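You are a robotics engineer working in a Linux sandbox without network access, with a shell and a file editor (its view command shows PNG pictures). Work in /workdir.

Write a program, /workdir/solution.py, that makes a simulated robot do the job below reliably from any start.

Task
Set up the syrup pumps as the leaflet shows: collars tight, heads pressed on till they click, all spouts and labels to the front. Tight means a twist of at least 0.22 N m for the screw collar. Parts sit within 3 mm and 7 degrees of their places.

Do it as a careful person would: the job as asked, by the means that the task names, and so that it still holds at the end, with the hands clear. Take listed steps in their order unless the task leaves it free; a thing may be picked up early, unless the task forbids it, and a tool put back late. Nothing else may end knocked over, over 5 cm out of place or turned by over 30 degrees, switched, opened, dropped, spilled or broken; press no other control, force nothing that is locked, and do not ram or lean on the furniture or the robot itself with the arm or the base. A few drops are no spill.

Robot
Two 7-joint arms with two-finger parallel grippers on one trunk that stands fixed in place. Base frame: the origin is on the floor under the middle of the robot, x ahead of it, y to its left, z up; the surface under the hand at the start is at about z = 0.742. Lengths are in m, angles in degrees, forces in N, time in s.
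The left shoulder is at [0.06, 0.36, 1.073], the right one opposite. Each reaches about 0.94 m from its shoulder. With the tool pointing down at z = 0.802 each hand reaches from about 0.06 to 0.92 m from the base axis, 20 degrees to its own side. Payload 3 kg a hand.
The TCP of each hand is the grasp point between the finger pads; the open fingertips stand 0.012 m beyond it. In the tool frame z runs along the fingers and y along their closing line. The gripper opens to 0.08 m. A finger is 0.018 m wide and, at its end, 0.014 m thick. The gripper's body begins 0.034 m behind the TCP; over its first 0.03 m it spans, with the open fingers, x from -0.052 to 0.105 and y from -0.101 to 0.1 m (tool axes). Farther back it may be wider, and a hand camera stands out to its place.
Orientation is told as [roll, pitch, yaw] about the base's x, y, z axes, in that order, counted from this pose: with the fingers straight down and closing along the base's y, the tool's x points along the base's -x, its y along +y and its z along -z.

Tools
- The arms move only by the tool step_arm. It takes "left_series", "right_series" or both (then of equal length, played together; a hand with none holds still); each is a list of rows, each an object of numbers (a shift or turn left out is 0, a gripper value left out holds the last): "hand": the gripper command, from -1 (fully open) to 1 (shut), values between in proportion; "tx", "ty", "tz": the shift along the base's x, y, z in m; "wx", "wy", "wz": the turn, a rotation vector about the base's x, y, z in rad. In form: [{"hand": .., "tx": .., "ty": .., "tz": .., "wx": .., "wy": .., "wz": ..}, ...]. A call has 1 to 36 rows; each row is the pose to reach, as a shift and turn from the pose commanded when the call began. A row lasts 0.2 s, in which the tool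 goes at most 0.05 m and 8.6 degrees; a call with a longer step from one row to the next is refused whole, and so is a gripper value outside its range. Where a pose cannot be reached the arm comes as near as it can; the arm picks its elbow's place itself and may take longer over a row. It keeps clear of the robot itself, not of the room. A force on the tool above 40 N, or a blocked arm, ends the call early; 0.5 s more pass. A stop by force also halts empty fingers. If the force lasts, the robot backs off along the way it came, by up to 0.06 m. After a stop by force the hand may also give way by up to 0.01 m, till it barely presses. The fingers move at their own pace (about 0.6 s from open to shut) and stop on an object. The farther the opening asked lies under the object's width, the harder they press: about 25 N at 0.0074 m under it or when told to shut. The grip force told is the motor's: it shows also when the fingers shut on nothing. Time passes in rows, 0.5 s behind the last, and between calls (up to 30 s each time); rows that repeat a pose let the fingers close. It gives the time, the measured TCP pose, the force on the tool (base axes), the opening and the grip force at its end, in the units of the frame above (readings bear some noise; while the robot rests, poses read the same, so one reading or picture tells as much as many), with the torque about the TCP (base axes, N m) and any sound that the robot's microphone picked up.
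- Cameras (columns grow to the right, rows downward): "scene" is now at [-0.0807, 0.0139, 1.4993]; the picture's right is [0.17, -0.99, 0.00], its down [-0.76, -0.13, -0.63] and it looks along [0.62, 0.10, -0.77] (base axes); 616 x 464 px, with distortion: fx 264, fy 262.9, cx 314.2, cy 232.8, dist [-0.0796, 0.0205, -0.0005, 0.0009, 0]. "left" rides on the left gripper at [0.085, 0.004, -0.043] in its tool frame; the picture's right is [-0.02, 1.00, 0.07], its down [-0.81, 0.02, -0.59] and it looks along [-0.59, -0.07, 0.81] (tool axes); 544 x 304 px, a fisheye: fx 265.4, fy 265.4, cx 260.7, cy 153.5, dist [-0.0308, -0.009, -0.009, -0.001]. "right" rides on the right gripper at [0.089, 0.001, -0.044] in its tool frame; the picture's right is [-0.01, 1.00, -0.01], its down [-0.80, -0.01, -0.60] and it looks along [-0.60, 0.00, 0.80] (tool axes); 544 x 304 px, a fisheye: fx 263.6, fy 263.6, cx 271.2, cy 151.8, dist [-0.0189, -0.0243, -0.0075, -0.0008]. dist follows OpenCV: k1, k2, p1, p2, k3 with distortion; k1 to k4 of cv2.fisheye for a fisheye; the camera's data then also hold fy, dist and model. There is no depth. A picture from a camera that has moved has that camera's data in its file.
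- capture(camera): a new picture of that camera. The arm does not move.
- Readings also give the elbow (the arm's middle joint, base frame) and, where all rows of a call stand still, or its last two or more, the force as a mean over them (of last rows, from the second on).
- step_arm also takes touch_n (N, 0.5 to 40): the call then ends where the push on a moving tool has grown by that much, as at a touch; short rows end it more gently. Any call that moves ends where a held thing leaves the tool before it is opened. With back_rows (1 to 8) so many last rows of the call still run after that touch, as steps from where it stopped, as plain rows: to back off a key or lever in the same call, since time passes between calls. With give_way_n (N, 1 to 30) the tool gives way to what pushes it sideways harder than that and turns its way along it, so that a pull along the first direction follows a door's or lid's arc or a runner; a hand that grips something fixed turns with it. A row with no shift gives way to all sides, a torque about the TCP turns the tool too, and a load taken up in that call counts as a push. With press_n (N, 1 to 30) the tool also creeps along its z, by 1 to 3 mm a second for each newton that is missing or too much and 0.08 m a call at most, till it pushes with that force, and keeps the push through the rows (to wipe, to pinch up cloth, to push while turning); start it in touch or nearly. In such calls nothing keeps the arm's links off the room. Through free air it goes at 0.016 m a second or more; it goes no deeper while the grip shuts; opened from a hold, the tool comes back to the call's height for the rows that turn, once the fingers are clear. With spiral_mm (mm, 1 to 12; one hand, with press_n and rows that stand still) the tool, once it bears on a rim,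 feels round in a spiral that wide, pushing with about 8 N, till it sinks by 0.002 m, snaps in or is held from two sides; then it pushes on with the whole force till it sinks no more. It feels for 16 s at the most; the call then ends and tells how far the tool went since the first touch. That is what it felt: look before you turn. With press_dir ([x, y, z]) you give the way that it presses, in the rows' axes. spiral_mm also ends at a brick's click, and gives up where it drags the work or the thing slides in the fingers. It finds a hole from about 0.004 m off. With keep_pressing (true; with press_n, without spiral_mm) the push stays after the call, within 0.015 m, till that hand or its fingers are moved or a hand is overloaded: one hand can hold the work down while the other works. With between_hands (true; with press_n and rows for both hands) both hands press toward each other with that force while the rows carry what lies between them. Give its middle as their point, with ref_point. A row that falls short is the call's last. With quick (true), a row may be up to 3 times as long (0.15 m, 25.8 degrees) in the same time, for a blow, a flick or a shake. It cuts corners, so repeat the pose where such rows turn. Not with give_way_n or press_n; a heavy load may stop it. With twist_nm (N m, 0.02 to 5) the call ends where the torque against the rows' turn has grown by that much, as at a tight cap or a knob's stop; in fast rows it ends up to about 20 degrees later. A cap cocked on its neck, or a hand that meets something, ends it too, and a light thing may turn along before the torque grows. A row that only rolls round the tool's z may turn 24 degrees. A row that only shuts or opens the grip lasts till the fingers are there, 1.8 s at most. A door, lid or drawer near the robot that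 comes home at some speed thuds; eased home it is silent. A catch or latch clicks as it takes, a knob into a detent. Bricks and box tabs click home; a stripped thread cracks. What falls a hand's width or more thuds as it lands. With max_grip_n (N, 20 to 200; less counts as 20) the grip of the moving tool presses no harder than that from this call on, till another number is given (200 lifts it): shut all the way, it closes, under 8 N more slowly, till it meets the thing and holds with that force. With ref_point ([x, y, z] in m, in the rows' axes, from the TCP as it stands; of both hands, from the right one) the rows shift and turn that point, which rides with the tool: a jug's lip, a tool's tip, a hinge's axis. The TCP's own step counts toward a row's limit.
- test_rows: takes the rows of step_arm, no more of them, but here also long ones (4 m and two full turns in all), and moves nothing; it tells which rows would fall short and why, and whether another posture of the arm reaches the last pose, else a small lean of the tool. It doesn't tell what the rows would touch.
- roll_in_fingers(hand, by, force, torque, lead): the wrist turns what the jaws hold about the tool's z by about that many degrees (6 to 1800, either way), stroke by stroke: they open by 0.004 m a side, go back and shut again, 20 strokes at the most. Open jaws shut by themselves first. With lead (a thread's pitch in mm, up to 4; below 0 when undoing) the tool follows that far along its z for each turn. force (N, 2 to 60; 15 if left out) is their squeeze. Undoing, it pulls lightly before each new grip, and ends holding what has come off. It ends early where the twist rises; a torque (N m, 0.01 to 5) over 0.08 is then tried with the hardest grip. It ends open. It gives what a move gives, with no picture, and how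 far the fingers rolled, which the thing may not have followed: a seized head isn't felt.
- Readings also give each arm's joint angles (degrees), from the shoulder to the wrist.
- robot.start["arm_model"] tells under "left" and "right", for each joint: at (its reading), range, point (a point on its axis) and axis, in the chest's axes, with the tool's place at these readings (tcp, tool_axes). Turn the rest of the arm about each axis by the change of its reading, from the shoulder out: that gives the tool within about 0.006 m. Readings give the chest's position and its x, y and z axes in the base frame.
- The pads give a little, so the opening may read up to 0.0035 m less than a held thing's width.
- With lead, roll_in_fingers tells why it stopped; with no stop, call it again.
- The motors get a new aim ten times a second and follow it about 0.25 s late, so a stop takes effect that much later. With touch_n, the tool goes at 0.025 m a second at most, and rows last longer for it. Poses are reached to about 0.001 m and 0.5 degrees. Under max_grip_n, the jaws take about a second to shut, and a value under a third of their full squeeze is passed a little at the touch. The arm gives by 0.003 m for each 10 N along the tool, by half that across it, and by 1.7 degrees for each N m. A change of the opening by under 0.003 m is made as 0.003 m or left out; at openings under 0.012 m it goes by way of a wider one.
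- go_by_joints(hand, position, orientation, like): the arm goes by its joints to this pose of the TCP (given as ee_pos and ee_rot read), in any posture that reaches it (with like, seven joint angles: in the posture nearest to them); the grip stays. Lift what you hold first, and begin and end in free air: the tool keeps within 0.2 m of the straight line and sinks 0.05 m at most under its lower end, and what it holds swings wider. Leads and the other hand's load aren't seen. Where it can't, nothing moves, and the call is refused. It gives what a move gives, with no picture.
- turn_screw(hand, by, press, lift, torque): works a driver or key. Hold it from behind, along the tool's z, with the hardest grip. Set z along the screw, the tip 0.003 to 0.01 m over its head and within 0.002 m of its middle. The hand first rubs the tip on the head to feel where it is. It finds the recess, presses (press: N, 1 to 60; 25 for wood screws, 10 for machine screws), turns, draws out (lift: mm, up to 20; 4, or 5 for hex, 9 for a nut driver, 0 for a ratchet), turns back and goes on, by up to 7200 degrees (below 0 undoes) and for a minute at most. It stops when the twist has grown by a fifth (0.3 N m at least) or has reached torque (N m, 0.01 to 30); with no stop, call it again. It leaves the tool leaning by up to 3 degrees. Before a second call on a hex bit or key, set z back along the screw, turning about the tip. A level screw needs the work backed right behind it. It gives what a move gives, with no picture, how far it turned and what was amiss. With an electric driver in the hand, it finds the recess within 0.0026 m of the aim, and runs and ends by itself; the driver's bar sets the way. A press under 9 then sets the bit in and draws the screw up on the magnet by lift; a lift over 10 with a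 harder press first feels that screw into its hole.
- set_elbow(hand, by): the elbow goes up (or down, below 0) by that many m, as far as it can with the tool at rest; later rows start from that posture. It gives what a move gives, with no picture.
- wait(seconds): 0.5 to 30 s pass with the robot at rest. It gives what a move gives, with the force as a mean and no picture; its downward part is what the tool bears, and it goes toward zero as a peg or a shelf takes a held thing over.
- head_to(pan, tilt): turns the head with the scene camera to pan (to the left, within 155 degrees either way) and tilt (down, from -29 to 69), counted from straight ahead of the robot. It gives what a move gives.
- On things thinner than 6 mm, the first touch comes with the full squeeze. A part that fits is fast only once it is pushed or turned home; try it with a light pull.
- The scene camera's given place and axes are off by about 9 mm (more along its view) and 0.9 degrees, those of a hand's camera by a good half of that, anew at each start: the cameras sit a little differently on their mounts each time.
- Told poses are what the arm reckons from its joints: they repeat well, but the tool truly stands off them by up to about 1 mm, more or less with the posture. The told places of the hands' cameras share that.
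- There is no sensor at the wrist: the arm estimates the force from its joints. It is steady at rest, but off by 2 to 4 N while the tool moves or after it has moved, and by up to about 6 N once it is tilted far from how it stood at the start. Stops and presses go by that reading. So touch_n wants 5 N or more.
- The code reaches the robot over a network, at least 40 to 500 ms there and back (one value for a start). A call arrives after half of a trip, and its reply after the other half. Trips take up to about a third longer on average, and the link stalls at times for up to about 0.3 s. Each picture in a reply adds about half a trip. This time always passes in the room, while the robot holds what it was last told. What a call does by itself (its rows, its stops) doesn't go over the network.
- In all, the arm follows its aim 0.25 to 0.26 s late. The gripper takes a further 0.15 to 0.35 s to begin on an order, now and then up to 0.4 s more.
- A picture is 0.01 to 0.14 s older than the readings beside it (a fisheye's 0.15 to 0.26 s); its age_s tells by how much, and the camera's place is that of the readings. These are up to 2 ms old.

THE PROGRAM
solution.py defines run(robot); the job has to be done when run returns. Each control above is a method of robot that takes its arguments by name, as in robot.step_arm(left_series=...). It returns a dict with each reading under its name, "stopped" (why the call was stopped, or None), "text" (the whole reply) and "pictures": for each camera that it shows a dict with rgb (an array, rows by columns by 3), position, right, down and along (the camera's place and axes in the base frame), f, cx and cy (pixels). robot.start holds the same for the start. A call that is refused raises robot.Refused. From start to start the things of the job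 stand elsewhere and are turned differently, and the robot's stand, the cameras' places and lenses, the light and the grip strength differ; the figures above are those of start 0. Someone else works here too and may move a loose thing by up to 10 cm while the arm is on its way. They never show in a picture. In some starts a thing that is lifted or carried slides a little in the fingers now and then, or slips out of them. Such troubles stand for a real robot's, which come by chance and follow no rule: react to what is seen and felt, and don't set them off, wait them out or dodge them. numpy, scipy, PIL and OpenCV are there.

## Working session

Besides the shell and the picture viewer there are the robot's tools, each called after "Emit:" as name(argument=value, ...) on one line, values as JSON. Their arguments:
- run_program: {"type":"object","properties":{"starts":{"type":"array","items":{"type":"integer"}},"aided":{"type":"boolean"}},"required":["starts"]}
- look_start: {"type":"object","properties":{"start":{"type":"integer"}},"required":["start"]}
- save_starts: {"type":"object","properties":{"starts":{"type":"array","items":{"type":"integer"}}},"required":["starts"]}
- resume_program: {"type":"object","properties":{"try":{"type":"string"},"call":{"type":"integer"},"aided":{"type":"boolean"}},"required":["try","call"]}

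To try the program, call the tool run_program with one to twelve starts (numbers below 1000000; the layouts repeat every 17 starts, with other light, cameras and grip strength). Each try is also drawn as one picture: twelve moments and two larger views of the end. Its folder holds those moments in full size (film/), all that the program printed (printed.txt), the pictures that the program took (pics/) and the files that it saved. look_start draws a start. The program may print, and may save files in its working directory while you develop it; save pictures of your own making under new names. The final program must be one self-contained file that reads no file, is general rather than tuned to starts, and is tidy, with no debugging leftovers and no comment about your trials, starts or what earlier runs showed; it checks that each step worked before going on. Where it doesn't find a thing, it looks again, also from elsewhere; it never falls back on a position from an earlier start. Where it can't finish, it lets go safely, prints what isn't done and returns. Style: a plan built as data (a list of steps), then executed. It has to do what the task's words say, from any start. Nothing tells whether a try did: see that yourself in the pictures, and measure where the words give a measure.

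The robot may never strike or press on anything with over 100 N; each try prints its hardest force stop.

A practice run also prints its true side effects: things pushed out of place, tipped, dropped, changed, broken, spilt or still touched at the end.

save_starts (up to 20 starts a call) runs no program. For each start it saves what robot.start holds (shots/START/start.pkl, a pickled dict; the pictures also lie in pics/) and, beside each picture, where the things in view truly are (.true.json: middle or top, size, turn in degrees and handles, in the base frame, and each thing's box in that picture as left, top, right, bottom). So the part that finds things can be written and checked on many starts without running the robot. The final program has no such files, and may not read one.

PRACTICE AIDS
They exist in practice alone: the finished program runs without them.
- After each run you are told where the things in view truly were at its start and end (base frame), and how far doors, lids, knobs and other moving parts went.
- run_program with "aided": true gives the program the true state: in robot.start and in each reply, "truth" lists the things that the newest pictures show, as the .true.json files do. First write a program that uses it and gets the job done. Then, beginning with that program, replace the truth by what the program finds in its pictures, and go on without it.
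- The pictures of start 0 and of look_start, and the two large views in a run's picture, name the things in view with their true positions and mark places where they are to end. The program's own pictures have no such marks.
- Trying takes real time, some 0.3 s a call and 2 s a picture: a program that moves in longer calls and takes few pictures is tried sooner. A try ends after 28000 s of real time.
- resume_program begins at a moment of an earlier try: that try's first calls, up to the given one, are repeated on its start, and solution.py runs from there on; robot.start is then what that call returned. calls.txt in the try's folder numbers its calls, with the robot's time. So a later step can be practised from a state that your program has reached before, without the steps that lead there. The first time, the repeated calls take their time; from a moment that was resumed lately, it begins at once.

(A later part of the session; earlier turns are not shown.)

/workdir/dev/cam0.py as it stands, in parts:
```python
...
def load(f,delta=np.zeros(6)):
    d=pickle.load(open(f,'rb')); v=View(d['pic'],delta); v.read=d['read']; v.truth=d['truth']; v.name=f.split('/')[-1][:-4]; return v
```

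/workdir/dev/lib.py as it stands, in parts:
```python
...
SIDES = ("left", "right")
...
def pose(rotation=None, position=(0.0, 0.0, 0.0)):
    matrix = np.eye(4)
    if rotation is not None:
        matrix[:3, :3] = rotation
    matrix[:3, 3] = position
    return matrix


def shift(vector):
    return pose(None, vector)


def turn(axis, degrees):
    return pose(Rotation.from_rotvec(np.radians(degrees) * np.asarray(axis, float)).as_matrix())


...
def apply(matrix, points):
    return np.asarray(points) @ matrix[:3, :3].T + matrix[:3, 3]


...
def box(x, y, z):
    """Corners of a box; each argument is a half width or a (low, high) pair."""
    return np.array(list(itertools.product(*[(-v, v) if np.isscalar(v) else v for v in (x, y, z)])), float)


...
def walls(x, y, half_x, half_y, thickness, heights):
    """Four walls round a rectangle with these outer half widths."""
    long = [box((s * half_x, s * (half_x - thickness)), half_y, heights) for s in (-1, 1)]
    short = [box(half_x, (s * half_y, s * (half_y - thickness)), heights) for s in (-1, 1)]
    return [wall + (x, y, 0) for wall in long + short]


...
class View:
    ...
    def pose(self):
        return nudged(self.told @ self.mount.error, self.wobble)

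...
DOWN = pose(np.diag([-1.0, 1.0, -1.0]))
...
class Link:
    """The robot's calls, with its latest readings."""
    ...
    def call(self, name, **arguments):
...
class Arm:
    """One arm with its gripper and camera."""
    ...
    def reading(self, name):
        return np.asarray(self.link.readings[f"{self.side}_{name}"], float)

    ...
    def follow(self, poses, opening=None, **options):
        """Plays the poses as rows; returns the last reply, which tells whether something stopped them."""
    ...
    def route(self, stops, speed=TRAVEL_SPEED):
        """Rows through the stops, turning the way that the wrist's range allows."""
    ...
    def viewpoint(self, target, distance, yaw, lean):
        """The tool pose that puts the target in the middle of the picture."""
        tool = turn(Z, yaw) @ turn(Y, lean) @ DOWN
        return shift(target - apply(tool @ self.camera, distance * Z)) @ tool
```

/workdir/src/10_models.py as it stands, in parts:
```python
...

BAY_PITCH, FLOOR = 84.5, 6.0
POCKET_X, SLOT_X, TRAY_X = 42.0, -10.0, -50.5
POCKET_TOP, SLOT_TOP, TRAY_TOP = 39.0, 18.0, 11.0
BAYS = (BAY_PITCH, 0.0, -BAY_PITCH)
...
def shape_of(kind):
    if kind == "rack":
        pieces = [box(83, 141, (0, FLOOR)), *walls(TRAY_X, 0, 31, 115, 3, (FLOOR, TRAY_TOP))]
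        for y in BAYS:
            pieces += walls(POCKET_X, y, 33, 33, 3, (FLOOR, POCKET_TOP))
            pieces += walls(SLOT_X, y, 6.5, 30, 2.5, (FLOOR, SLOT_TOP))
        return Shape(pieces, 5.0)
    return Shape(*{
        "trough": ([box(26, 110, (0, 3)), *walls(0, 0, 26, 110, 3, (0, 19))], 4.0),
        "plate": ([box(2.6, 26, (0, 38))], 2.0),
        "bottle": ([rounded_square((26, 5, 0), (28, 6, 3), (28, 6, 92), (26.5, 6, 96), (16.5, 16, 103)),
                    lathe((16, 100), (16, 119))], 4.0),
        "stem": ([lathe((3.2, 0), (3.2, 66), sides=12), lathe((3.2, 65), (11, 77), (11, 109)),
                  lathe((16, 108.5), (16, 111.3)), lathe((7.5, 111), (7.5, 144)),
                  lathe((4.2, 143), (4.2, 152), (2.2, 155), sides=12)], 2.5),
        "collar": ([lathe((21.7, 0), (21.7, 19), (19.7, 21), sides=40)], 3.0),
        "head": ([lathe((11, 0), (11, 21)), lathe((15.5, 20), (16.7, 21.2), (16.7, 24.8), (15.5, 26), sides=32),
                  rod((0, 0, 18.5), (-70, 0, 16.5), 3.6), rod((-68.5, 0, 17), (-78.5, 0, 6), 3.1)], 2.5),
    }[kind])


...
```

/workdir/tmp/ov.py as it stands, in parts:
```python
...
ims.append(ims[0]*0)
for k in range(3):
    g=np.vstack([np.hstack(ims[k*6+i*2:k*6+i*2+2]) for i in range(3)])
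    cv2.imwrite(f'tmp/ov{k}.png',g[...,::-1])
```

```bash
cd /workdir && cat dev/tools.py dev/build.sh dev/survey1.py dev/mont.py dev/ortho.py; cat tmp/rackfit.py
```

```text
import sys,pickle,time,glob,json; sys.path.insert(0,'/workdir/dev')
import lib
from lib import *
np.set_printoptions(suppress=True,linewidth=200)
def overlay(v,bodies,sc=2,others=None,reach=None,crop=None,flip=True):
    im=cv2.resize(np.clip(v.image,0,255).astype(np.uint8)[...,::-1],None,fx=sc,fy=sc,interpolation=cv2.INTER_CUBIC)
    for b in bodies:
        e=visible_edges(b,v,[o for o in (others or bodies) if o is not b],limit=2000)
        for p in e.pixels: cv2.circle(im,tuple(np.int32(((p+.5)*sc-.5)*16)),10,(0,255,0),-1,cv2.LINE_AA,4)
        if reach:
            o,m=match_edges(b,v,e,reach)
            for p,w in zip(e.pixels+e.normals*o[:,None],m):
                if w>.3: cv2.circle(im,tuple(np.int32(((p+.5)*sc-.5)*16)),8,(0,0,255),-1,cv2.LINE_AA,4)
    if crop:
        c=v.project(bodies[0].middle)[0]*sc; im=cv2.getRectSubPix(im,(crop[0],crop[1]),(float(round(np.clip(c[0],0,im.shape[1]-1))),float(round(np.clip(c[1],0,im.shape[0]-1)))))
    return np.ascontiguousarray(im[::-1,::-1] if flip and v.fisheye else im)
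def grid(ims,cols,out):
    H=max(i.shape[0] for i in ims);W=max(i.shape[1] for i in ims)
    ims=[np.pad(i,((0,H-i.shape[0]),(0,W-i.shape[1]),(0,0))) for i in ims]
    while len(ims)%cols: ims.append(ims[0]*0)
    cv2.imwrite(out,np.vstack([np.hstack(ims[i:i+cols]) for i in range(0,len(ims),cols)]))
def truth_bodies(truth):
    s=[t['size'][0]/.22 for t in truth if 'trough' in t['name']]+[t['size'][2]/.155 for t in truth if 'stem' in t['name']][:1]; s=np.mean(s); out=[]
    for t in truth:
        a,k=t['name'].split(); sh=shape_of(k); R=turn(Z,t['yaw']+(90 if k!='plate' else 90))
        b=Body(k,sh,shift(t['centre'])@R@shift(-s*sh.middle),s,a if a in FLAVOURS else 'white' if k=='stem' else 'dark'); b.tilt=t['tilt']; out.append(b)
    return out
#!/bin/bash
# build.sh [extra files appended]  -> solution.py ; lib.py = sources only
cd /workdir; cat src/*.py > dev/lib.py; cat src/*.py "$@" > solution.py; python3 -m py_compile solution.py
import pickle
RACKS=[(.606,.033,-9),(.72,.204,3),(.56,.036,9),(.61,.016,3),(.53,-.11,-6),(.59,.03,-9),(.538,.032,-12),(.658,-.104,-15),(.66,.01,-3),(.498,.076,12),(.502,.216,9),(.6,.096,3),(.526,.136,15),(.554,.076,6),(.634,.188,15),(.63,.13,9),(.538,.112,0)]
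TR=[.466,.554,.429,.429,.529,.446,.40,.51,.47,.38,.41,.50,.38,.42,.49,.45,.39],[.083,.156,.032,.115,.153,.147,.05,-.01,.09,.04,.19,.09,.12,.17,.16,.17,.14]
def run(robot):
    link=Link(robot); arms={s:Arm(link,s) for s in SIDES}; data=[]
    t=[t for t in robot.start['truth'] if 'trough' in t['name']][0]['centre']
    x,y,yaw=RACKS[np.argmin(np.hypot(np.array(TR[0])-t[0],np.array(TR[1])-t[1]))]; c=np.array([x,y,0.755])
    def snap(c):
        r=link.call('capture',camera=c); data.append({'cam':c,'pic':r['pictures'][c],'truth':robot.start['truth'],'read':{k:v for k,v in link.readings.items() if k not in('pictures','truth')}})
    def look(a,t,d,yw,ln):
        s=-np.sign(a.shoulder[1]); o=a.viewpoint(t,d,yw*s,ln)
        opts=[shift(unit((a.shoulder-t)*(1,1,0))*b)@o for b in np.arange(0,.3,.02)]
        sp=a.kinematics.solve(opts)[1]; i=np.argmax(sp>5)
        rows=a.route([opts[i]]); r=a.follow(rows+rows[-1:]); snap(a.side)
        g=gap_between(a.pose,opts[i])
        if r['stopped'] or g[0]>.002 or g[1]>1: print(a.side,yw,i,r['stopped'],np.round(g,4))
    for a in arms.values(): a.follow(a.route([a.home]))
    link.call('head_to',pan=8,tilt=50); snap('scene')
    for a in arms.values():
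        s=-np.sign(a.shoulder[1])
        look(a,np.array([.58,.07-s*.08,.75]),.44,20,15); look(a,np.array([.55,.07-s*.33,.75]),.42,0,5); a.follow(a.route([a.home]))
    for a in arms.values():
        s=-np.sign(a.shoulder[1]); side=c-s*0.29*turn(Z,yaw)[:3,1]
        if a.side=='left': look(a,c+apply(turn(Z,yaw),(.33,.2,.08)),.36,-yaw,-20)
        for t,d,yw,ln in [(c,.29,-30,12),(c,.25,75,22),(c,.31,155,18),(side,.40,165,18),(side,.36,80,28)]: look(a,t,d,yw,ln)
        a.follow(a.route([a.home]))
    pickle.dump(data,open('survey.pkl','wb'))
import sys,pickle,cv2,numpy as np
# mont.py out scale cols files...
out,sc,cols=sys.argv[1],float(sys.argv[2]),int(sys.argv[3]); ims=[]
for f in sys.argv[4:]:
    if f.endswith('.pkl'):
        im=pickle.load(open(f,'rb'))['pic']['rgb'][...,::-1]
    else: im=cv2.imread(f)
    if im.shape[0]==304: im=im[::-1,::-1]
    im=cv2.resize(im,None,fx=sc,fy=sc,interpolation=cv2.INTER_CUBIC if sc>=1 else cv2.INTER_AREA)
    cv2.putText(im,f.split('/')[-1][:-4],(5,15),0,0.5,(0,255,255),1); ims.append(im)
H=max(i.shape[0] for i in ims);W=max(i.shape[1] for i in ims)
ims=[np.pad(i,((0,H-i.shape[0]),(0,W-i.shape[1]),(0,0))) for i in ims]
while len(ims)%cols: ims.append(ims[0]*0)
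cv2.imwrite(out,np.vstack([np.hstack(ims[i:i+cols]) for i in range(0,len(ims),cols)]))
import sys; sys.path.insert(0,'dev')
from cam0 import *
cal=pickle.load(open('tmp/cal0.pkl','rb'))
def L(n): return load(f'runs/004_start0/{n}.pkl',cal['right' if n[0] in 'RF' else 'left'])
def ortho(v,o,u,w,ur,wr,ppm,grid=10):
    a=np.arange(ur[0],ur[1],1/ppm);b=np.arange(wr[1],wr[0],-1/ppm)
    X=np.array(o)+(a[None,:,None]*np.array(u)+b[:,None,None]*np.array(w))/1000
    uv=v.project(X).astype(np.float32)
    im=cv2.remap(v.rgb[...,::-1],uv[...,0],uv[...,1],cv2.INTER_CUBIC); ov=im.copy()
    for g in range(int(np.ceil(ur[0]/grid))*grid,ur[1],grid):
        x=int(round((g-ur[0])*ppm)); cv2.line(ov,(x,0),(x,9999),(0,255,0),1)
    for g in range(int(np.ceil(wr[0]/grid))*grid,wr[1],grid):
        y=int(round((wr[1]-g)*ppm)); cv2.line(ov,(0,y),(9999,y),(0,255,0),1)
    im=cv2.addWeighted(im,.8,ov,.2,0)
    for g in range(int(np.ceil(ur[0]/grid))*grid,ur[1],grid): cv2.putText(im,str(g),(int((g-ur[0])*ppm)-8,10),0,.33,(0,255,255),1)
    for g in range(int(np.ceil(wr[0]/grid))*grid,wr[1],grid): cv2.putText(im,str(g),(0,int((wr[1]-g)*ppm)+3),0,.33,(0,255,255),1)
    return im
def dirv(a): return np.array([np.cos(np.radians(a)),np.sin(np.radians(a)),0])
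def hs(ims):
    H=max(i.shape[0] for i in ims); return np.hstack([np.pad(i,((0,H-i.shape[0]),(0,4),(0,0))) for i in ims])
def vs(ims):
    W=max(i.shape[1] for i in ims); return np.vstack([np.pad(i,((0,4),(0,W-i.shape[1]),(0,0))) for i in ims])
Z=[0,0,1]
import sys; sys.path.insert(0,'dev')
from tools import *
cal=pickle.load(open('tmp/cal0.pkl','rb'))
M={h:Mount(nudged(pose(),cal[h]),True) for h in cal}; V=[]
for f in sorted(glob.glob('runs/004_start0/[RL]_*.pkl')):
    n=f.split('/')[-1]
    if not any(k in n for k in('rack','slot','pocket','trough')): continue
    d=pickle.load(open(f,'rb')); h='right' if n[0]=='R' else 'left'; r=d['read']
    v=View(d['pic'],M[h],pose(Rotation.from_euler('xyz',r[h+'_ee_rot'],degrees=True).as_matrix(),r[h+'_ee_pos'])@DOWN,.08); v.name=n; V.append(v)
P=dict(bx=83,by=141,FL=6,px=42,ph=33,pw=3,pt=39,pitch=84.5,sx=-10,shx=6.5,shy=30,sw=2.5,st=18,tx=-50.5,thx=31,thy=115,tw=3,tt=11)
def mk(P):
    g=type('g',(),P); pieces=[box(g.bx,g.by,(0,g.FL)),*walls(g.tx,0,g.thx,g.thy,g.tw,(g.FL-1,g.tt))]
    for y in(-g.pitch,0,g.pitch): pieces+=walls(g.px,y,g.ph,g.ph,g.pw,(g.FL-1,g.pt))+walls(g.sx,y,g.shx,g.shy,g.sw,(g.FL-1,g.st))
    return Shape(pieces,4.)
from scipy.spatial import cKDTree
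b=Body('rack',mk(P),shift((.6072,.0327,.742))@turn(Z,-9.35)); K=list(P); n=len(K)
for reach in(3,3,2.5,2,2,2,2,1.5,1.5,1.5,1.5,1.5,1.5,1.5):
    b.shape=mk(P); tree=cKDTree(b.shape.edge_points); D=[]
    for k in K:
        s2=mk({**P,k:P[k]+.002}); dd,i=cKDTree(s2.edge_points).query(b.shape.edge_points); D.append(np.where(dd[:,None]<1e-5,(s2.edge_points[i]-b.shape.edge_points)/.002,0))
    D=np.array(D)@b.pose[:3,:3].T
    N=n+18+6*len(V); A=np.zeros((N,N));g=np.zeros(N); A[range(n),range(n)]=1; A[range(n,n+6),range(n,n+6)]=1/LEVEL_SLACK**2; A[range(n+6,n+18),range(n+6,n+18)]=1
    res=[]
    for j,v in enumerate(V):
        e,o,w=edge_equations(b,v,[],reach); idx=tree.query(b.to_model(e.points))[1]; cam=-motion_rows(e,v.eye)
        rows=np.column_stack([np.einsum('kni,ni->nk',D[:,idx],e.gains),motion_rows(e,b.pose[:3,3]),cam@np.kron(np.eye(2),v.told[:3,:3]),cam])
        wv=n+18+6*j+np.arange(6); wh=np.r_[np.arange(n+6),n+6+6*(v.mount is M['left'])+np.arange(6),wv]
        A[np.ix_(wh,wh)]+=.25*rows.T@(rows*w[:,None]); g[wh]+=.25*rows.T@(o*w); A[wv,wv]+=1/WOBBLE_SLACK**2; g[wv]-=v.wobble/WOBBLE_SLACK**2; res.append(w.mean())
    st=np.linalg.solve(A,g)
    for i,k in enumerate(K): P[k]+=st[i]
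    b.pose=nudged(b.pose,st[n:n+6]); M['right'].error=nudged(M['right'].error,st[n+6:n+12]); M['left'].error=nudged(M['left'].error,st[n+12:n+18])
    for j,v in enumerate(V): v.wobble=v.wobble+st[n+18+6*j:][:6]
print(np.mean(res),{k:round(float(x),2) for k,x in P.items()}); print(b.pose[:3,3],heading(b.pose[:3,0]),b.to_base([P['px']*MM,0,0]))
sc=np.array([1e3]*3+[57.3]*3)
for h in M: print(h,(twist_between(pose(),M[h].error)*sc).round(2))
print('wobble',(np.std([v.wobble for v in V],0)*sc).round(3))
pickle.dump({h:twist_between(pose(),M[h].error) for h in M},open('tmp/cal1.pkl','wb'))
grid([overlay(v,[b],2.5,crop=(900,620)) for v in V if v.name[:-4] in('R_slot0','R_rack4','L_rack3','R_rack3')],2,'tmp/a.png')
```

```bash
cd /workdir && python3 - <<'E'
import pickle,cv2,numpy as np
d=pickle.load(open('runs/007_start31/survey.pkl','rb'))
ims=[x['pic']['rgb'][::-1,::-1,::-1] for x in d[1:]]
ims.append(cv2.resize(d[0]['pic']['rgb'][...,::-1],(544,304)))
cv2.imwrite('tmp/a.png',np.vstack([np.hstack(ims[i:i+4]) for i in range(0,16,4)]))
print(d[0]['truth'])
E
```

```text
[{'name': 'drip trough', 'centre': [0.487, 0.162, 0.75], 'size': [0.209, 0.05, 0.018], 'yaw': -63.0, 'tilt': 0, 'foot_top_z': [0.741, 0.759]}, {'name': 'maple plate', 'centre': [0.691, -0.183, 0.764], 'size': [0.05, 0.005, 0.036], 'yaw': 83.0, 'tilt': 0, 'foot_top_z': [0.746, 0.782]}, {'name': 'maple bottle', 'centre': [0.576, 0.475, 0.798], 'size': [0.054, 0.054, 0.114], 'yaw': -7.0, 'tilt': 0, 'foot_top_z': [0.741, 0.855]}, {'name': 'pump stem', 'centre': [0.823, -0.036, 0.821], 'size': [0.03, 0.03, 0.148], 'yaw': -28.0, 'tilt': 0, 'foot_top_z': [0.747, 0.895]}, {'name': 'berry plate', 'centre': [0.7, -0.109, 0.764], 'size': [0.05, 0.005, 0.036], 'yaw': 83.0, 'tilt': 0, 'foot_top_z': [0.746, 0.782]}, {'name':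 'berry bottle', 'centre': [0.514, 0.365, 0.798], 'size': [0.054, 0.054, 0.114], 'yaw': 15.0, 'tilt': 0, 'foot_top_z': [0.741, 0.855]}, {'name': 'pump stem', 'centre': [0.819, -0.092, 0.821], 'size': [0.03, 0.03, 0.148], 'yaw': -49.0, 'tilt': 0, 'foot_top_z': [0.747, 0.895]}, {'name': 'honey plate', 'centre': [0.709, -0.035, 0.764], 'size': [0.05, 0.005, 0.036], 'yaw': 83.0, 'tilt': 0, 'foot_top_z': [0.746, 0.782]}, {'name': 'honey bottle', 'centre': [0.446, 0.428, 0.798], 'size': [0.054, 0.054, 0.114], 'yaw': 103.0, 'tilt': 0, 'foot_top_z': [0.741, 0.855]}, {'name': 'pump stem', 'centre': [0.814, -0.148, 0.821], 'size': [0.03, 0.03, 0.148], 'yaw': 86.0, 'tilt': 0, 'foot_top_z': [0.747, 0.895]}, {'name': 'screw collar', 'centre': [0.518, 0.005, 0.751], 'size': [0.042, 0.042, 0.02], 'yaw': -21.0, 'tilt': 0, 'foot_top_z': [0.741, 0.761]}, {'name': 'pump head', 'centre': [0.578, 0.59, 0.753], 'size': [0.032, 0.092, 0.025], 'yaw': -108.0, 'tilt': 0, 'foot_top_z': [0.741, 0.766]}, {'name': 'screw collar', 'centre': [0.614, -0.12, 0.751], 'size': [0.042, 0.042, 0.02], 'yaw': -170.0, 'tilt': 0, 'foot_top_z': [0.741, 0.761]}, {'name': 'pump head', 'centre': [0.685, 0.519, 0.765], 'size': [0.032, 0.092, 0.025], 'yaw': 129.0, 'tilt': 0, 'foot_top_z': [0.752, 0.777]}, {'name': 'screw collar', 'centre': [0.689, -0.283, 0.751], 'size': [0.042, 0.042, 0.02], 'yaw': 167.0, 'tilt': 0, 'foot_top_z': [0.741, 0.761]}, {'name': 'pump head', 'centre': [0.717, 0.383, 0.751], 'size': [0.032, 0.092, 0.025], 'yaw': 73.0, 'tilt': 75, 'foot_top_z': [0.727, 0.775]}]
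```

View /workdir/tmp/a.png

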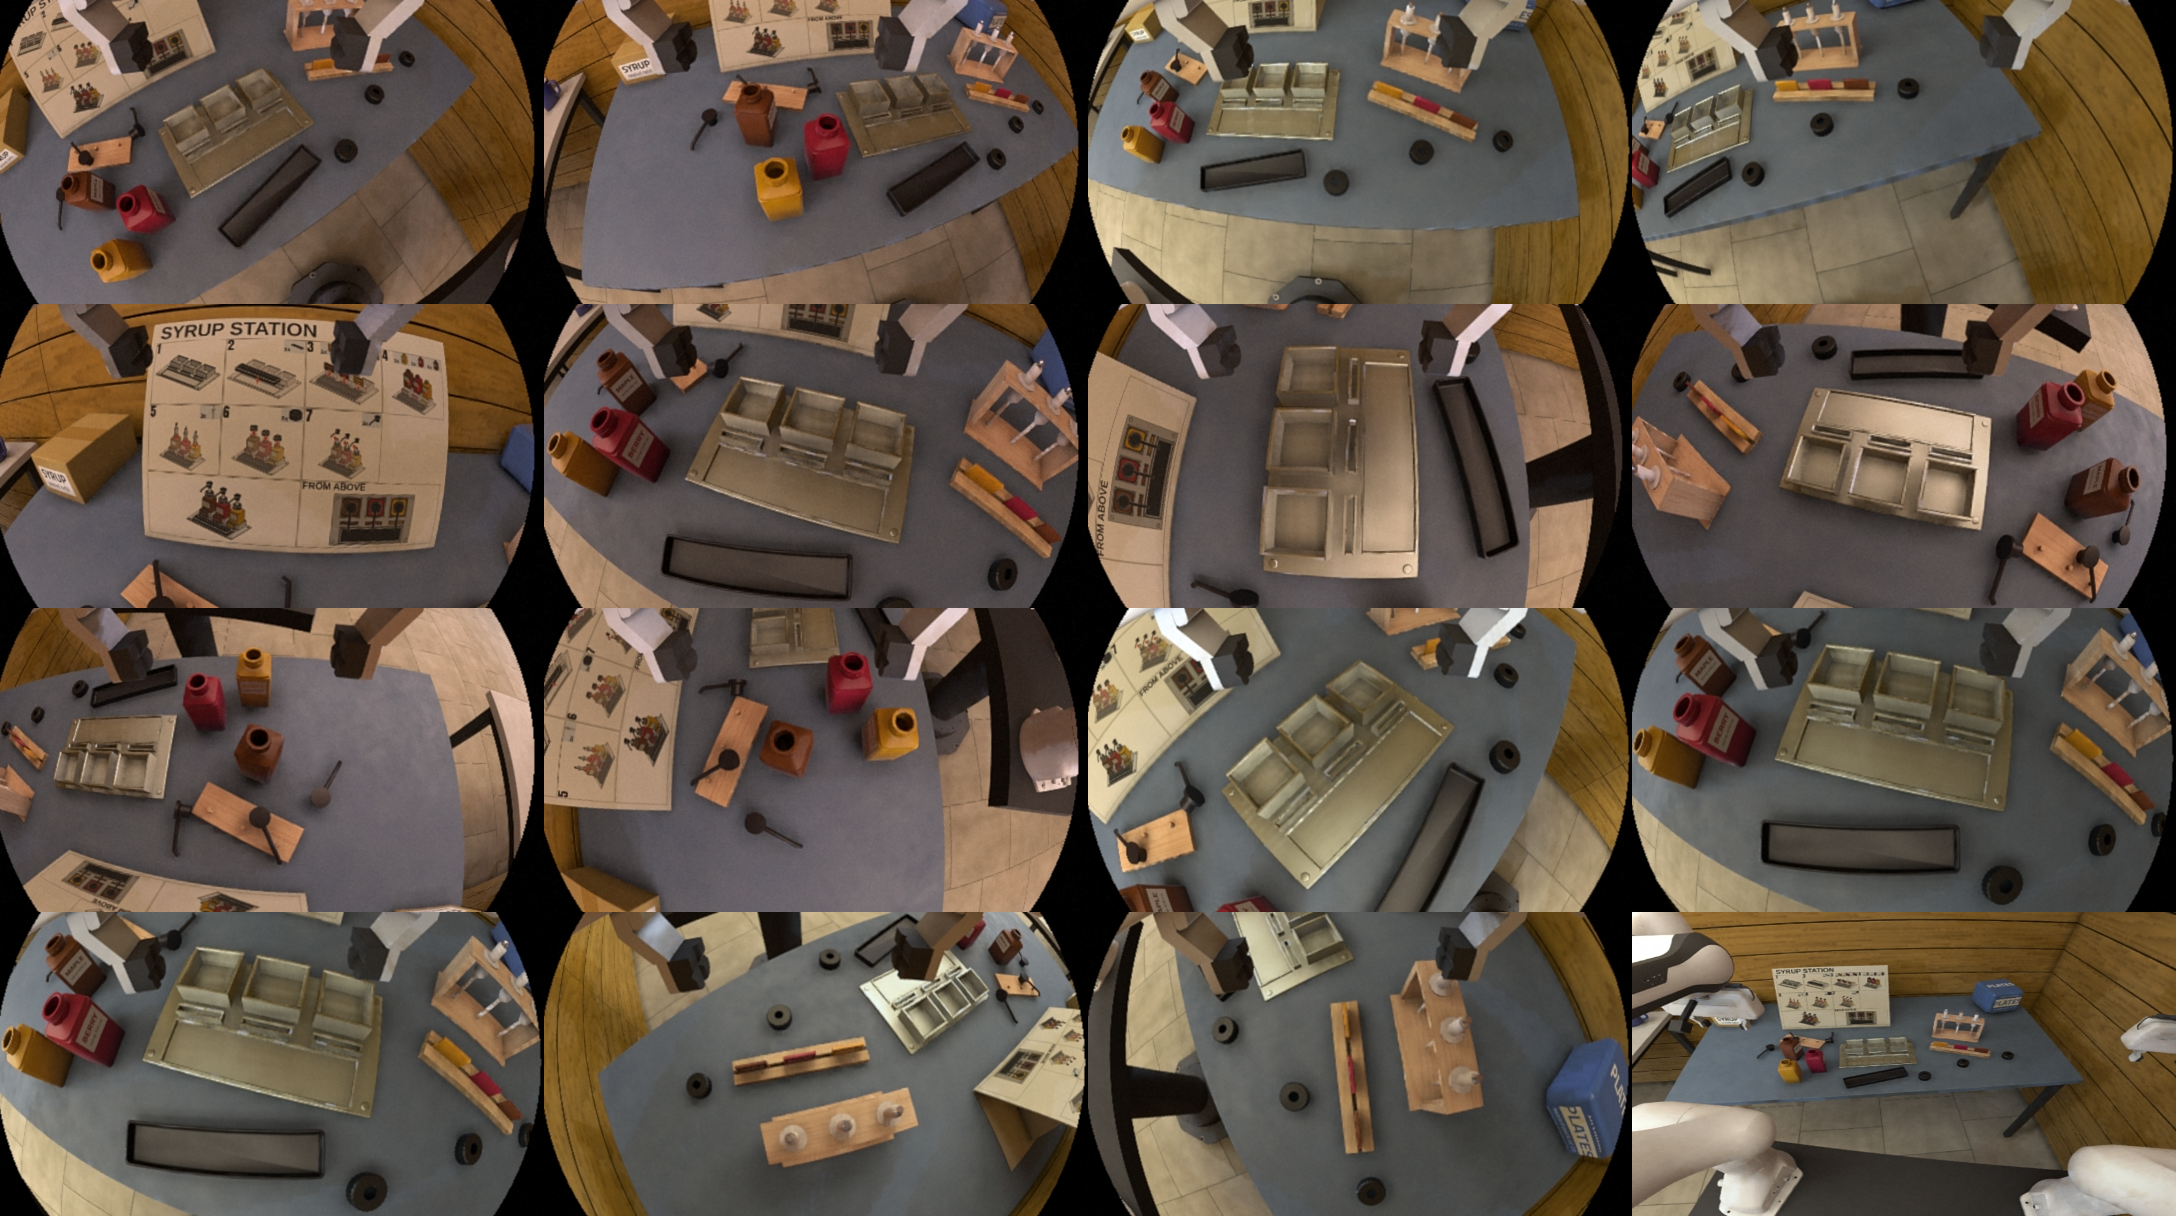

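View /workdir/start0/pics/000_scene.png

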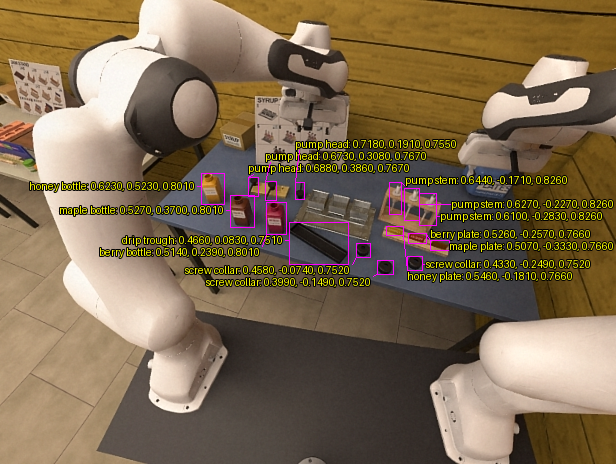

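```bash
cd /workdir && python3 - <<'E'
import re
s=open('src/10_models.py').read()
s=s.replace("BAY_PITCH, FLOOR = 84.5, 6.0","BAY_PITCH, FLOOR = 83.7, 5.1").replace("42.0, -10.0, -50.5","42.4, -9.1, -50.8").replace("39.0, 18.0, 11.0","37.6, 18.3, 10.1")
s=s.replace("box(83, 141, (0, FLOOR)), *walls(TRAY_X, 0, 31, 115, 3,","box(82.7, 140.7, (0, FLOOR)), *walls(TRAY_X, 0, 31, 115.8, 3.5,").replace("33, 33, 3,","33.4, 33.4, 2.75,").replace("6.5, 30, 2.5,","6.5, 30, 2.4,")
open('src/10_models.py','w').write(s)
E
cat > dev/exp_base.py <<'E'
import pickle,json
np.set_printoptions(suppress=True,precision=4,linewidth=200)
RACK=shift((0.60677,0.03312,0.742))@turn(Z,-9.23)
class Ex:
    def __init__(s,robot):
        if 'arm_model' not in robot.start or 'left' not in robot.start.get('pictures',{}):
            st=pickle.load(open('/workdir/shots/0/start.pkl','rb')); cur=dict(robot.start)
            s.link=Link(robot); s.link.readings=dict(st); s.arms={k:Arm(s.link,k) for k in SIDES}; s.link.readings.update(cur)
        else:
            s.link=Link(robot); s.arms={k:Arm(s.link,k) for k in SIDES}
        s.L,s.R=s.arms['left'],s.arms['right']; s.n=0
    def snap(s,a,name):
        r=s.link.call('capture',camera=a.side); s.truth=r.get('truth'); s.n+=1
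        pickle.dump({'cam':a.side,'pic':r['pictures'][a.side],'truth':s.truth,'read':{k:v for k,v in s.link.readings.items() if k not in('pictures','truth')}},open(f'{s.n:02d}_{name}.pkl','wb'))
    def T(s,name,near):
        c=[t for t in s.truth if name in t['name']]
        return min(c,key=lambda t:np.linalg.norm(np.array(t['centre'][:2])-near[:2]))
    def go(s,a,p,yaw=0,speed=.2,opening=None,say=None,**o):
        P=p if np.ndim(p)==2 else shift(p)@turn(Z,yaw)@DOWN
        rows=a.route([P],speed); r=a.follow(rows+(rows[-1:] if not o else []),opening,**o)
        if say or r['stopped']: s.say(a,say,r)
        return r
    def say(s,a,say,r):
        t=r['text']; snd=[l for l in t.split('\n') if not l.startswith(('left_','right_','chest','head pan','t:','truth'))]
        print(say,a.pose[:3,3],a.reading('ee_rot'),'w',a.opening,'F',a.reading('wrist_force'),a.reading('ft_torque'),r['stopped'],' | '.join(snd)[:330])
    def grip(s,a,w,say=None,**o):
        r=a.follow([a.pose]*2,w,**o)
        if say: s.say(a,say,r)
E
cat > dev/exp1.py <<'E'
def run(robot):
    e=Ex(robot); L,R=e.L,e.R
    e.go(L,L.viewpoint(np.array([.514,.239,.8]),.25,0,0)); e.snap(L,'bottle')
    t=e.T('berry bottle',np.zeros(2)); print(t); c=np.array(t['centre']); my=t['yaw']+90
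    gy=(my+45)%90-45; off=gy-my
    e.go(L,(c[0],c[1],.93),gy); e.snap(L,'bottle_pre'); t=e.T('berry bottle',c); print(t); c=np.array(t['centre'])
    e.go(L,(c[0],c[1],.831),gy,.06); e.grip(L,0,'bottle')
    e.go(L,(c[0],c[1],.98),gy,.1); e.snap(L,'bottle_held'); t=e.T('berry bottle',c); print(t)
    py=(-9.23+off+180)%360-180; p=apply(RACK,(.0424,0,0))
    if py>130: py-=360
    e.go(L,(p[0],p[1],.98),py); e.go(L,(p[0],p[1],.885),py,.1); e.snap(L,'bottle_over'); t=e.T('berry bottle',c); print(t,p)
    d=p[:2]-t['centre'][:2]; q=p[:2]+d
    e.go(L,(*q,.875),py,.05); e.go(L,(*q,.83),py,.02,say='down',touch_n=7); e.grip(L,.08); e.go(L,(*q,.98),py,.1); e.snap(L,'bottle_in'); t=e.T('berry bottle',c); print(t); p=np.array(t['centre'])
    e.go(L,L.home)
    e.go(R,(.644,-.171,1.0),0); e.snap(R,'stem'); t=e.T('stem',np.array([.644,-.171])); c=np.array(t['centre']); print(t)
    e.go(R,(c[0],c[1],.93),0,opening=.04); e.go(R,(c[0],c[1],.882),0,.06); e.grip(R,0,'stem'); e.go(R,(c[0],c[1],1.03),0,.08); e.snap(R,'stem_held')
    e.go(R,(p[0],p[1],1.02),0); e.snap(R,'stem_over'); t=e.T('stem',p); print(t)
    e.go(R,(p[0],p[1],.94),0,.06); e.go(R,(p[0],p[1],.885),0,.02,say='stem down',touch_n=6); e.grip(R,.05); e.go(R,(p[0],p[1],1.0),0,.1);  e.snap(R,'stem_in'); t=e.T('stem',p); print(t); p=np.array(t['centre'])
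    c=np.array([.458,-.074]); e.go(R,(*c,1.0),0,opening=.07); e.go(R,(*c,.82),0); e.snap(R,'collar'); t=e.T('collar',c); print(t); c=np.array(t['centre'])
    e.go(R,(*c[:2],.79),0,.1); e.go(R,(*c[:2],.762),0,.05); e.grip(R,0,'collar'); e.go(R,(*c[:2],.96),0,.15); e.snap(R,'collar_held')
    e.go(R,(*p[:2],.96),0); e.go(R,(*p[:2],.942),0,.05); e.snap(R,'collar_over'); t=e.T('collar',p); print(t,R.pose[:3,3])
    q=2*p[:2]-t['centre'][:2]
    e.go(R,(*q,.93),0,.03); e.go(R,(*q,.875),0,.02,say='collar down',touch_n=6); e.snap(R,'collar_down'); print(e.T('collar',p),e.T('stem',p))
E
dev/build.sh dev/exp_base.py dev/exp1.py
```

```text
(no output)
```

Emit:
run_program(starts=[0], aided=true)

```text
start 0: the program ran to its end; ended at 84 s after 45 calls; force stops 0; side effects: ts collar1 is still touched; picture: runs/008_start0/film.png
truly, at the start (base frame, m): drip trough middle [0.466, 0.083, 0.751], turned -119.0 degrees; maple plate middle [0.507, -0.333, 0.766], turned 76.0 degrees; maple bottle middle [0.527, 0.37, 0.801], turned -88.0 degrees; pump stem middle [0.644, -0.171, 0.826], turned 5.0 degrees; berry plate middle [0.526, -0.257, 0.766], turned -104.0 degrees; berry bottle middle [0.514, 0.239, 0.801], turned -85.0 degrees; pump stem middle [0.627, -0.227, 0.826], turned -154.0 degrees; honey plate middle [0.546, -0.181, 0.766], turned -104.0 degrees; honey bottle middle [0.623, 0.523, 0.801], turned -78.0 degrees; pump stem middle [0.61, -0.283, 0.826], turned 8.0 degrees; screw collar middle [0.458, -0.074, 0.752], turned -87.0 degrees; pump head middle [0.688, 0.386, 0.767], turned -88.0 degrees; screw collar middle [0.399, -0.149, 0.752], turned -126.0 degrees; pump head middle [0.673, 0.308, 0.767], turned -94.0 degrees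; screw collar middle [0.433, -0.249, 0.752], turned 97.0 degrees; pump head middle [0.718, 0.191, 0.755], turned 97.0 degrees
truly, at the end (base frame, m): drip trough middle [0.466, 0.083, 0.751], turned -119.0 degrees; maple plate middle [0.507, -0.333, 0.766], turned 76.0 degrees; maple bottle middle [0.527, 0.37, 0.801], turned -88.0 degrees; pump stem middle [0.522, 0.248, 0.83], turned 5.0 degrees; berry plate middle [0.526, -0.257, 0.766], turned -104.0 degrees; berry bottle middle [0.523, 0.249, 0.801], turned -90.0 degrees; pump stem middle [0.627, -0.227, 0.826], turned -154.0 degrees; honey plate middle [0.546, -0.181, 0.766], turned -104.0 degrees; honey bottle middle [0.623, 0.523, 0.801], turned -78.0 degrees; screw collar middle [0.523, 0.249, 0.866], turned -87.0 degrees; pump head middle [0.688, 0.386, 0.767], turned -88.0 degrees; screw collar middle [0.399, -0.149, 0.752], turned -126.0 degrees; pump head middle [0.673, 0.308, 0.767], turned -94.0 degrees; screw collar middle [0.433, -0.249, 0.752], turned 97.0 degrees; pump head middle [0.718, 0.191, 0.755], turned 97.0 degrees; peg board middle [0.701, 0.32, 0.753], turned -93.0 degrees
s allow a turn about the tool's z of: [240.0, -90.0]
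{'name': 'berry bottle', 'centre': [0.522, 0.249, 0.801], 'size': [0.056, 0.056, 0.119], 'yaw': -90.0, 'tilt': 0, 'foot_top_z': [0.742, 0.861]}
{'name': 'pump stem', 'centre': [0.644, -0.171, 0.826], 'size': [0.032, 0.032, 0.155], 'yaw': 5.0, 'tilt': 0, 'foot_top_z': [0.748, 0.903]}
stem [ 0.6441 -0.1709  0.8822] [0. 0. 0.] w 0.0146 F [-2.  -0.9  0.7] [ 0.18 -0.28  0.09] None right joints allow a turn about the tool's z of: [130.0, -260.0]
{'name': 'pump stem', 'centre': [0.522, 0.249, 0.964], 'size': [0.032, 0.032, 0.155], 'yaw': 5.0, 'tilt': 0, 'foot_top_z': [0.886, 1.041]}
stem down [0.5217 0.249  0.8863] [0. 0. 0.] w 0.0146 F [-1.2 -0.5  1.2] [-0.02 -0.3   0.02] stopped in row 14 (right hand): the force on the tool changed by as much as was asked; the commanded pose now lies on the row's line, as far along as the tool got right joints allow a turn about the tool's z of: [70.0, -280.0] | stopped in row 14 (right hand): the force on the tool changed by as much as was asked; the commanded pose now lies on the row's line, as far along as the tool got
{'name': 'pump stem', 'centre': [0.522, 0.249, 0.83], 'size': [0.032, 0.032, 0.155], 'yaw': 5.0, 'tilt': 0, 'foot_top_z': [0.752, 0.908]}
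{'name': 'screw collar', 'centre': [0.458, -0.074, 0.752], 'size': [0.044, 0.044, 0.021], 'yaw': -87.0, 'tilt': 0, 'foot_top_z': [0.742, 0.763]}
collar [ 0.4586 -0.0738  0.7621] [0. 0. 0.] w 0.0434 F [-0.7 -1.5  0.5] [ 0.02 -0.16  0.  ] None right joints allow a turn about the tool's z of: [130.0, -290.0]
{'name': 'screw collar', 'centre': [0.522, 0.249, 0.933], 'size': [0.044, 0.044, 0.021], 'yaw': -87.0, 'tilt': 0, 'foot_top_z': [0.922, 0.943]} [0.5218 0.249  0.9421]
collar down [0.5228 0.2486 0.8755] [0.1 0.  0. ] w 0.0434 F [ 0.1 -0.6  2.2] [0.05 0.   0.02] stopped in row 14 (right hand): the force on the tool changed by as much as was asked; the commanded pose now lies on the row's line, as far along as the tool got right joints allow a turn about the tool's z of: [70.0, -280.0] | stopped in row 14 (right hand): the force on the tool changed by as much as was asked; the commanded pose now lies on the row's line, as far along as the tool got
{'name': 'screw collar', 'centre': [0.523, 0.249, 0.866], 'size': [0.044, 0.044, 0.021], 'yaw': -87.0, 'tilt': 0, 'foot_top_z': [0.855, 0.876]} {'name': 'pump stem', 'centre': [0.522, 0.248, 0.83], 'size': [0.032, 0.032, 0.155], 'yaw': 5.0, 'tilt': 0, 'foot_top_z': [0.752, 0.908]}
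```

```bash
cd /workdir && head -12 runs/008_start0/printed.txt | cut -c1-420; cut -c1-150 runs/008_start0/calls.txt | head -50
```

```text
{'name': 'berry bottle', 'centre': [0.514, 0.239, 0.801], 'size': [0.056, 0.056, 0.119], 'yaw': -85.0, 'tilt': 0, 'foot_top_z': [0.742, 0.861]}
{'name': 'berry bottle', 'centre': [0.514, 0.239, 0.801], 'size': [0.056, 0.056, 0.119], 'yaw': -85.0, 'tilt': 0, 'foot_top_z': [0.742, 0.861]}
bottle [0.514  0.2384 0.8307] [0.1 0.1 5.1] w 0.0562 F [-0.1 -0.2 -0.3] [-0.2  -0.07  0.03] None left joints allow a turn about the tool's z of: [270.0, -140.0]
None [0.5138 0.2389 0.9125] [-0.1 -0.3  5. ] w 0.0461 F [ 0.1  0.6 -2.7] [-0.15  0.16 -0.03] stopped in row 5 (left hand): the held thing left the tool; the commanded pose is now the measured one left joints allow a turn about the tool's z of: [230.0, -90.0] | stopped in row 5 (left hand): the held thing left the tool; the commanded pose is now the measured one
{'name': 'berry bottle', 'centre': [0.522, 0.249, 0.801], 'size': [0.056, 0.056, 0.119], 'yaw': -90.0, 'tilt': 0, 'foot_top_z': [0.742, 0.861]}
{'name': 'berry bottle', 'centre': [0.522, 0.249, 0.801], 'size': [0.056, 0.056, 0.119], 'yaw': -90.0, 'tilt': 0, 'foot_top_z': [0.742, 0.861]} [0.6486 0.0263 0.742 ]
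down [ 0.7212 -0.1029  0.8785] [-0.1  0.  -9.2] w 0.0 F [ 0.6  0.7 -0.4] [-0.16  0.11  0.04] None left hand out of reach, approached as far as the arm can: row 1 (row 1: the arm is stretched; short by 0.004 m and 0.0 degrees) | left joints allow a turn about the tool's z of: [240.0, -90.0]
{'name': 'berry bottle', 'centre': [0.522, 0.249, 0.801], 'size': [0.056, 0.056, 0.119], 'yaw': -90.0, 'tilt': 0, 'foot_top_z': [0.742, 0.861]}
{'name': 'pump stem', 'centre': [0.644, -0.171, 0.826], 'size': [0.032, 0.032, 0.155], 'yaw': 5.0, 'tilt': 0, 'foot_top_z': [0.748, 0.903]}
stem [ 0.6441 -0.1709  0.8822] [0. 0. 0.] w 0.0146 F [-2.  -0.9  0.7] [ 0.18 -0.28  0.09] None right joints allow a turn about the tool's z of: [130.0, -260.0]
{'name': 'pump stem', 'centre': [0.522, 0.249, 0.964], 'size': [0.032, 0.032, 0.155], 'yaw': 5.0, 'tilt': 0, 'foot_top_z': [0.886, 1.041]}
stem down [0.5217 0.249  0.8863] [0. 0. 0.] w 0.0146 F [-1.2 -0.5  1.2] [-0.02 -0.3   0.02] stopped in row 14 (right hand): the force on the tool changed by as much as was asked; the commanded pose now lies on the row's line, as far along as the tool got right joints allow a turn about the tool's z of: [70.0, -280.0] | stopped in row 14 (right hand): the force on the tool changed by as much as was asked; the commande
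1 2.4 s step_arm
2 2.7 s capture
3 4.3 s step_arm
4 4.7 s capture
5 7.7 s step_arm
6 9.8 s step_arm
7 11.5 s step_arm
8 11.8 s capture
9 14.4 s step_arm
10 16.5 s step_arm
11 16.9 s capture
12 21.1 s step_arm
13 22.5 s step_arm
14 24.6 s step_arm
15 25.7 s step_arm
16 26.0 s capture
17 31.5 s step_arm
18 34.0 s step_arm
19 34.3 s capture
20 36.0 s step_arm
21 37.9 s step_arm
22 39.7 s step_arm
23 42.7 s step_arm
24 43.0 s capture
25 46.6 s step_arm
26 47.0 s capture
27 49.6 s step_arm
28 53.6 s step_arm
29 55.3 s step_arm
30 57.6 s step_arm
31 58.0 s capture
32 61.0 s step_arm
33 63.2 s step_arm
34 63.6 s capture
35 65.3 s step_arm
36 66.9 s step_arm
37 69.1 s step_arm
38 71.6 s step_arm
39 72.0 s capture
40 75.1 s step_arm
41 76.6 s step_arm
42 76.9 s capture
43 78.8 s step_arm
44 82.9 s step_arm
45 83.2 s capture
```

```bash
cd /workdir && python3 - <<'E'
s=open('dev/exp_base.py').read()
s=s.replace("""r['stopped'],' | '.join(snd)[:330])""","""' | '.join(l[:60] if l.startswith('stopped in') else l for l in snd if 'joints allow' not in l)[:400])""")
open('dev/exp_base.py','w').write(s)
s=open('dev/exp1.py').read()
a=s.index("    t=e.T('berry bottle',np.zeros(2))"); b=s.index("    py=(-9.23")
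s=s[:a]+"""    for k in range(3):
        t=e.T('berry bottle',np.zeros(2)); c=np.array(t['centre']); my=t['yaw']+90
        gy=(my+45)%90-45; off=gy-my
        e.go(L,(c[0],c[1],.93),gy,opening=.08); e.snap(L,'bottle_pre'); t=e.T('berry bottle',c); c=np.array(t['centre'])
        e.go(L,(c[0],c[1],.831),gy,.06); e.grip(L,0,'bottle')
        r=e.go(L,(c[0],c[1],.98),gy,.1); e.snap(L,'bottle_held')
        if not r['stopped']: break
"""+s[b:]
s=s.replace("; print(t)","")
s+="""    e.grip(R,.055); e.go(R,(*p[:2],.8885),0,.03); e.snap(R,'collar_loose'); print(e.T('collar',p))
"""
open('dev/exp1.py','w').write(s)
E
dev/build.sh dev/exp_base.py dev/exp1.py
```

```text
(no output)
```

Emit:
run_program(starts=[0], aided=true)

```text
start 0: the program ran to its end; ended at 87 s after 48 calls; force stops 0; side effects: the hand isn't clear of ts pump1; picture: runs/009_start0/film.png
truly, at the start (base frame, m): drip trough middle [0.466, 0.083, 0.751], turned -119.0 degrees; maple plate middle [0.507, -0.333, 0.766], turned 76.0 degrees; maple bottle middle [0.527, 0.37, 0.801], turned -88.0 degrees; pump stem middle [0.644, -0.171, 0.826], turned 5.0 degrees; berry plate middle [0.526, -0.257, 0.766], turned -104.0 degrees; berry bottle middle [0.514, 0.239, 0.801], turned -85.0 degrees; pump stem middle [0.627, -0.227, 0.826], turned -154.0 degrees; honey plate middle [0.546, -0.181, 0.766], turned -104.0 degrees; honey bottle middle [0.623, 0.523, 0.801], turned -78.0 degrees; pump stem middle [0.61, -0.283, 0.826], turned 8.0 degrees; screw collar middle [0.458, -0.074, 0.752], turned -87.0 degrees; pump head middle [0.688, 0.386, 0.767], turned -88.0 degrees; screw collar middle [0.399, -0.149, 0.752], turned -126.0 degrees; pump head middle [0.673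, 0.308, 0.767], turned -94.0 degrees; screw collar middle [0.433, -0.249, 0.752], turned 97.0 degrees; pump head middle [0.718, 0.191, 0.755], turned 97.0 degrees
truly, at the end (base frame, m): drip trough middle [0.466, 0.083, 0.751], turned -119.0 degrees; maple plate middle [0.507, -0.333, 0.766], turned 76.0 degrees; maple bottle middle [0.527, 0.37, 0.801], turned -88.0 degrees; pump stem middle [0.65, 0.027, 0.836], turned 5.0 degrees; berry plate middle [0.526, -0.257, 0.766], turned -104.0 degrees; berry bottle middle [0.649, 0.027, 0.808], turned -99.0 degrees; pump stem middle [0.627, -0.227, 0.826], turned -154.0 degrees; honey plate middle [0.546, -0.181, 0.766], turned -104.0 degrees; honey bottle middle [0.623, 0.523, 0.801], turned -78.0 degrees; pump stem middle [0.61, -0.283, 0.826], turned 8.0 degrees; screw collar middle [0.649, 0.027, 0.872], turned -86.0 degrees; pump head middle [0.688, 0.386, 0.767], turned -88.0 degrees; screw collar middle [0.399, -0.149, 0.752], turned -126.0 degrees; pump head middle [0.673, 0.308, 0.767], turned -94.0 degrees; screw collar middle [0.433, -0.249, 0.752], turned 97.0 degrees; pump head middle [0.718, 0.191, 0.755], turned 97.0 degrees
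bottle [0.5139 0.2391 0.8314] [0.1 0.1 5.1] w 0.0562 F [ 0.4  0.7 -0.7] [-0.26  0.04  0.07] 
{'name': 'berry bottle', 'centre': [0.649, 0.026, 0.855], 'size': [0.056, 0.056, 0.119], 'yaw': -100.0, 'tilt': 0, 'foot_top_z': [0.796, 0.915]} [0.6486 0.0263 0.742 ]
down [0.649  0.0267 0.8376] [ 0.1 -0.1 -9. ] w 0.0562 F [1.5 0.1 0.3] [-0.06  0.16  0.03] stopped in row 12 (left hand): the force on the tool changed
stem [ 0.6443 -0.1704  0.883 ] [0. 0. 0.] w 0.0146 F [-0.3  0.6  0.1] [-0.07 -0.16 -0.03] 
stem down [0.6484 0.0264 0.8932] [0. 0. 0.] w 0.0146 F [-1.  -1.3 -0.3] [ 0.15 -0.15 -0.09] stopped in row 14 (right hand): the force on the tool change
collar [ 0.4583 -0.0743  0.7618] [ 0.  -0.1  0.1] w 0.0434 F [-1.1 -1.7 -0.1] [ 0.06 -0.14  0.05] 
{'name': 'screw collar', 'centre': [0.649, 0.027, 0.933], 'size': [0.044, 0.044, 0.021], 'yaw': -87.0, 'tilt': 0, 'foot_top_z': [0.923, 0.944]} [0.6483 0.0271 0.9429]
collar down [0.6496 0.0269 0.8814] [-0.1 -0.1 -0.3] w 0.0434 F [-1.2 -1.9  2.5] [ 0.09 -0.17  0.02] stopped in row 14 (right hand): the force on the tool change
{'name': 'screw collar', 'centre': [0.65, 0.027, 0.872], 'size': [0.044, 0.044, 0.021], 'yaw': -86.0, 'tilt': 0, 'foot_top_z': [0.862, 0.883]} {'name': 'pump stem', 'centre': [0.65, 0.027, 0.836], 'size': [0.032, 0.032, 0.155], 'yaw': 5.0, 'tilt': 0, 'foot_top_z': [0.759, 0.914]}
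{'name': 'screw collar', 'centre': [0.649, 0.027, 0.872], 'size': [0.044, 0.044, 0.021], 'yaw': -86.0, 'tilt': 0, 'foot_top_z': [0.862, 0.883]}
```

```bash
cd /workdir && head -5 runs/009_start0/printed.txt | cut -c1-300; tail -2 runs/009_start0/calls.txt
```

```text
bottle [0.5139 0.2391 0.8314] [0.1 0.1 5.1] w 0.0562 F [ 0.4  0.7 -0.7] [-0.26  0.04  0.07] 
{'name': 'berry bottle', 'centre': [0.649, 0.026, 0.855], 'size': [0.056, 0.056, 0.119], 'yaw': -100.0, 'tilt': 0, 'foot_top_z': [0.796, 0.915]} [0.6486 0.0263 0.742 ]
down [0.649  0.0267 0.8376] [ 0.1 -0.1 -9. ] w 0.0562 F [1.5 0.1 0.3] [-0.06  0.16  0.03] stopped in row 12 (left hand): the force on the tool changed
stem [ 0.6443 -0.1704  0.883 ] [0. 0. 0.] w 0.0146 F [-0.3  0.6  0.1] [-0.07 -0.16 -0.03] 
stem down [0.6484 0.0264 0.8932] [0. 0. 0.] w 0.0146 F [-1.  -1.3 -0.3] [ 0.15 -0.15 -0.09] stopped in row 14 (right hand): the force on the tool change
47 85.9 s step_arm
48 86.2 s capture
```

```bash
cd /workdir && cat > dev/exp2.py <<'E'
def run(robot):
    e=Ex(robot); L,R=e.L,e.R; p=np.array([.649,.0268])
    e.go(R,(*p,.865),0,.01,say='palm',touch_n=5)
    e.go(R,(*p,.8895),0,.03)
    for k in range(3):
        r=e.link.call('roll_in_fingers',hand='right',by=400,force=15,torque=.3,lead=3); e.say(R,'roll',r); print({k:v for k,v in r.items() if k in('fingers rolled','strokes','t')})
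        e.snap(R,'rolled'); print(e.T('collar',p),e.T('stem',p)['foot_top_z'],e.T('bottle',p))
        if r['stopped']: break
E
dev/build.sh dev/exp_base.py dev/exp2.py
```

```text
(no output)
```

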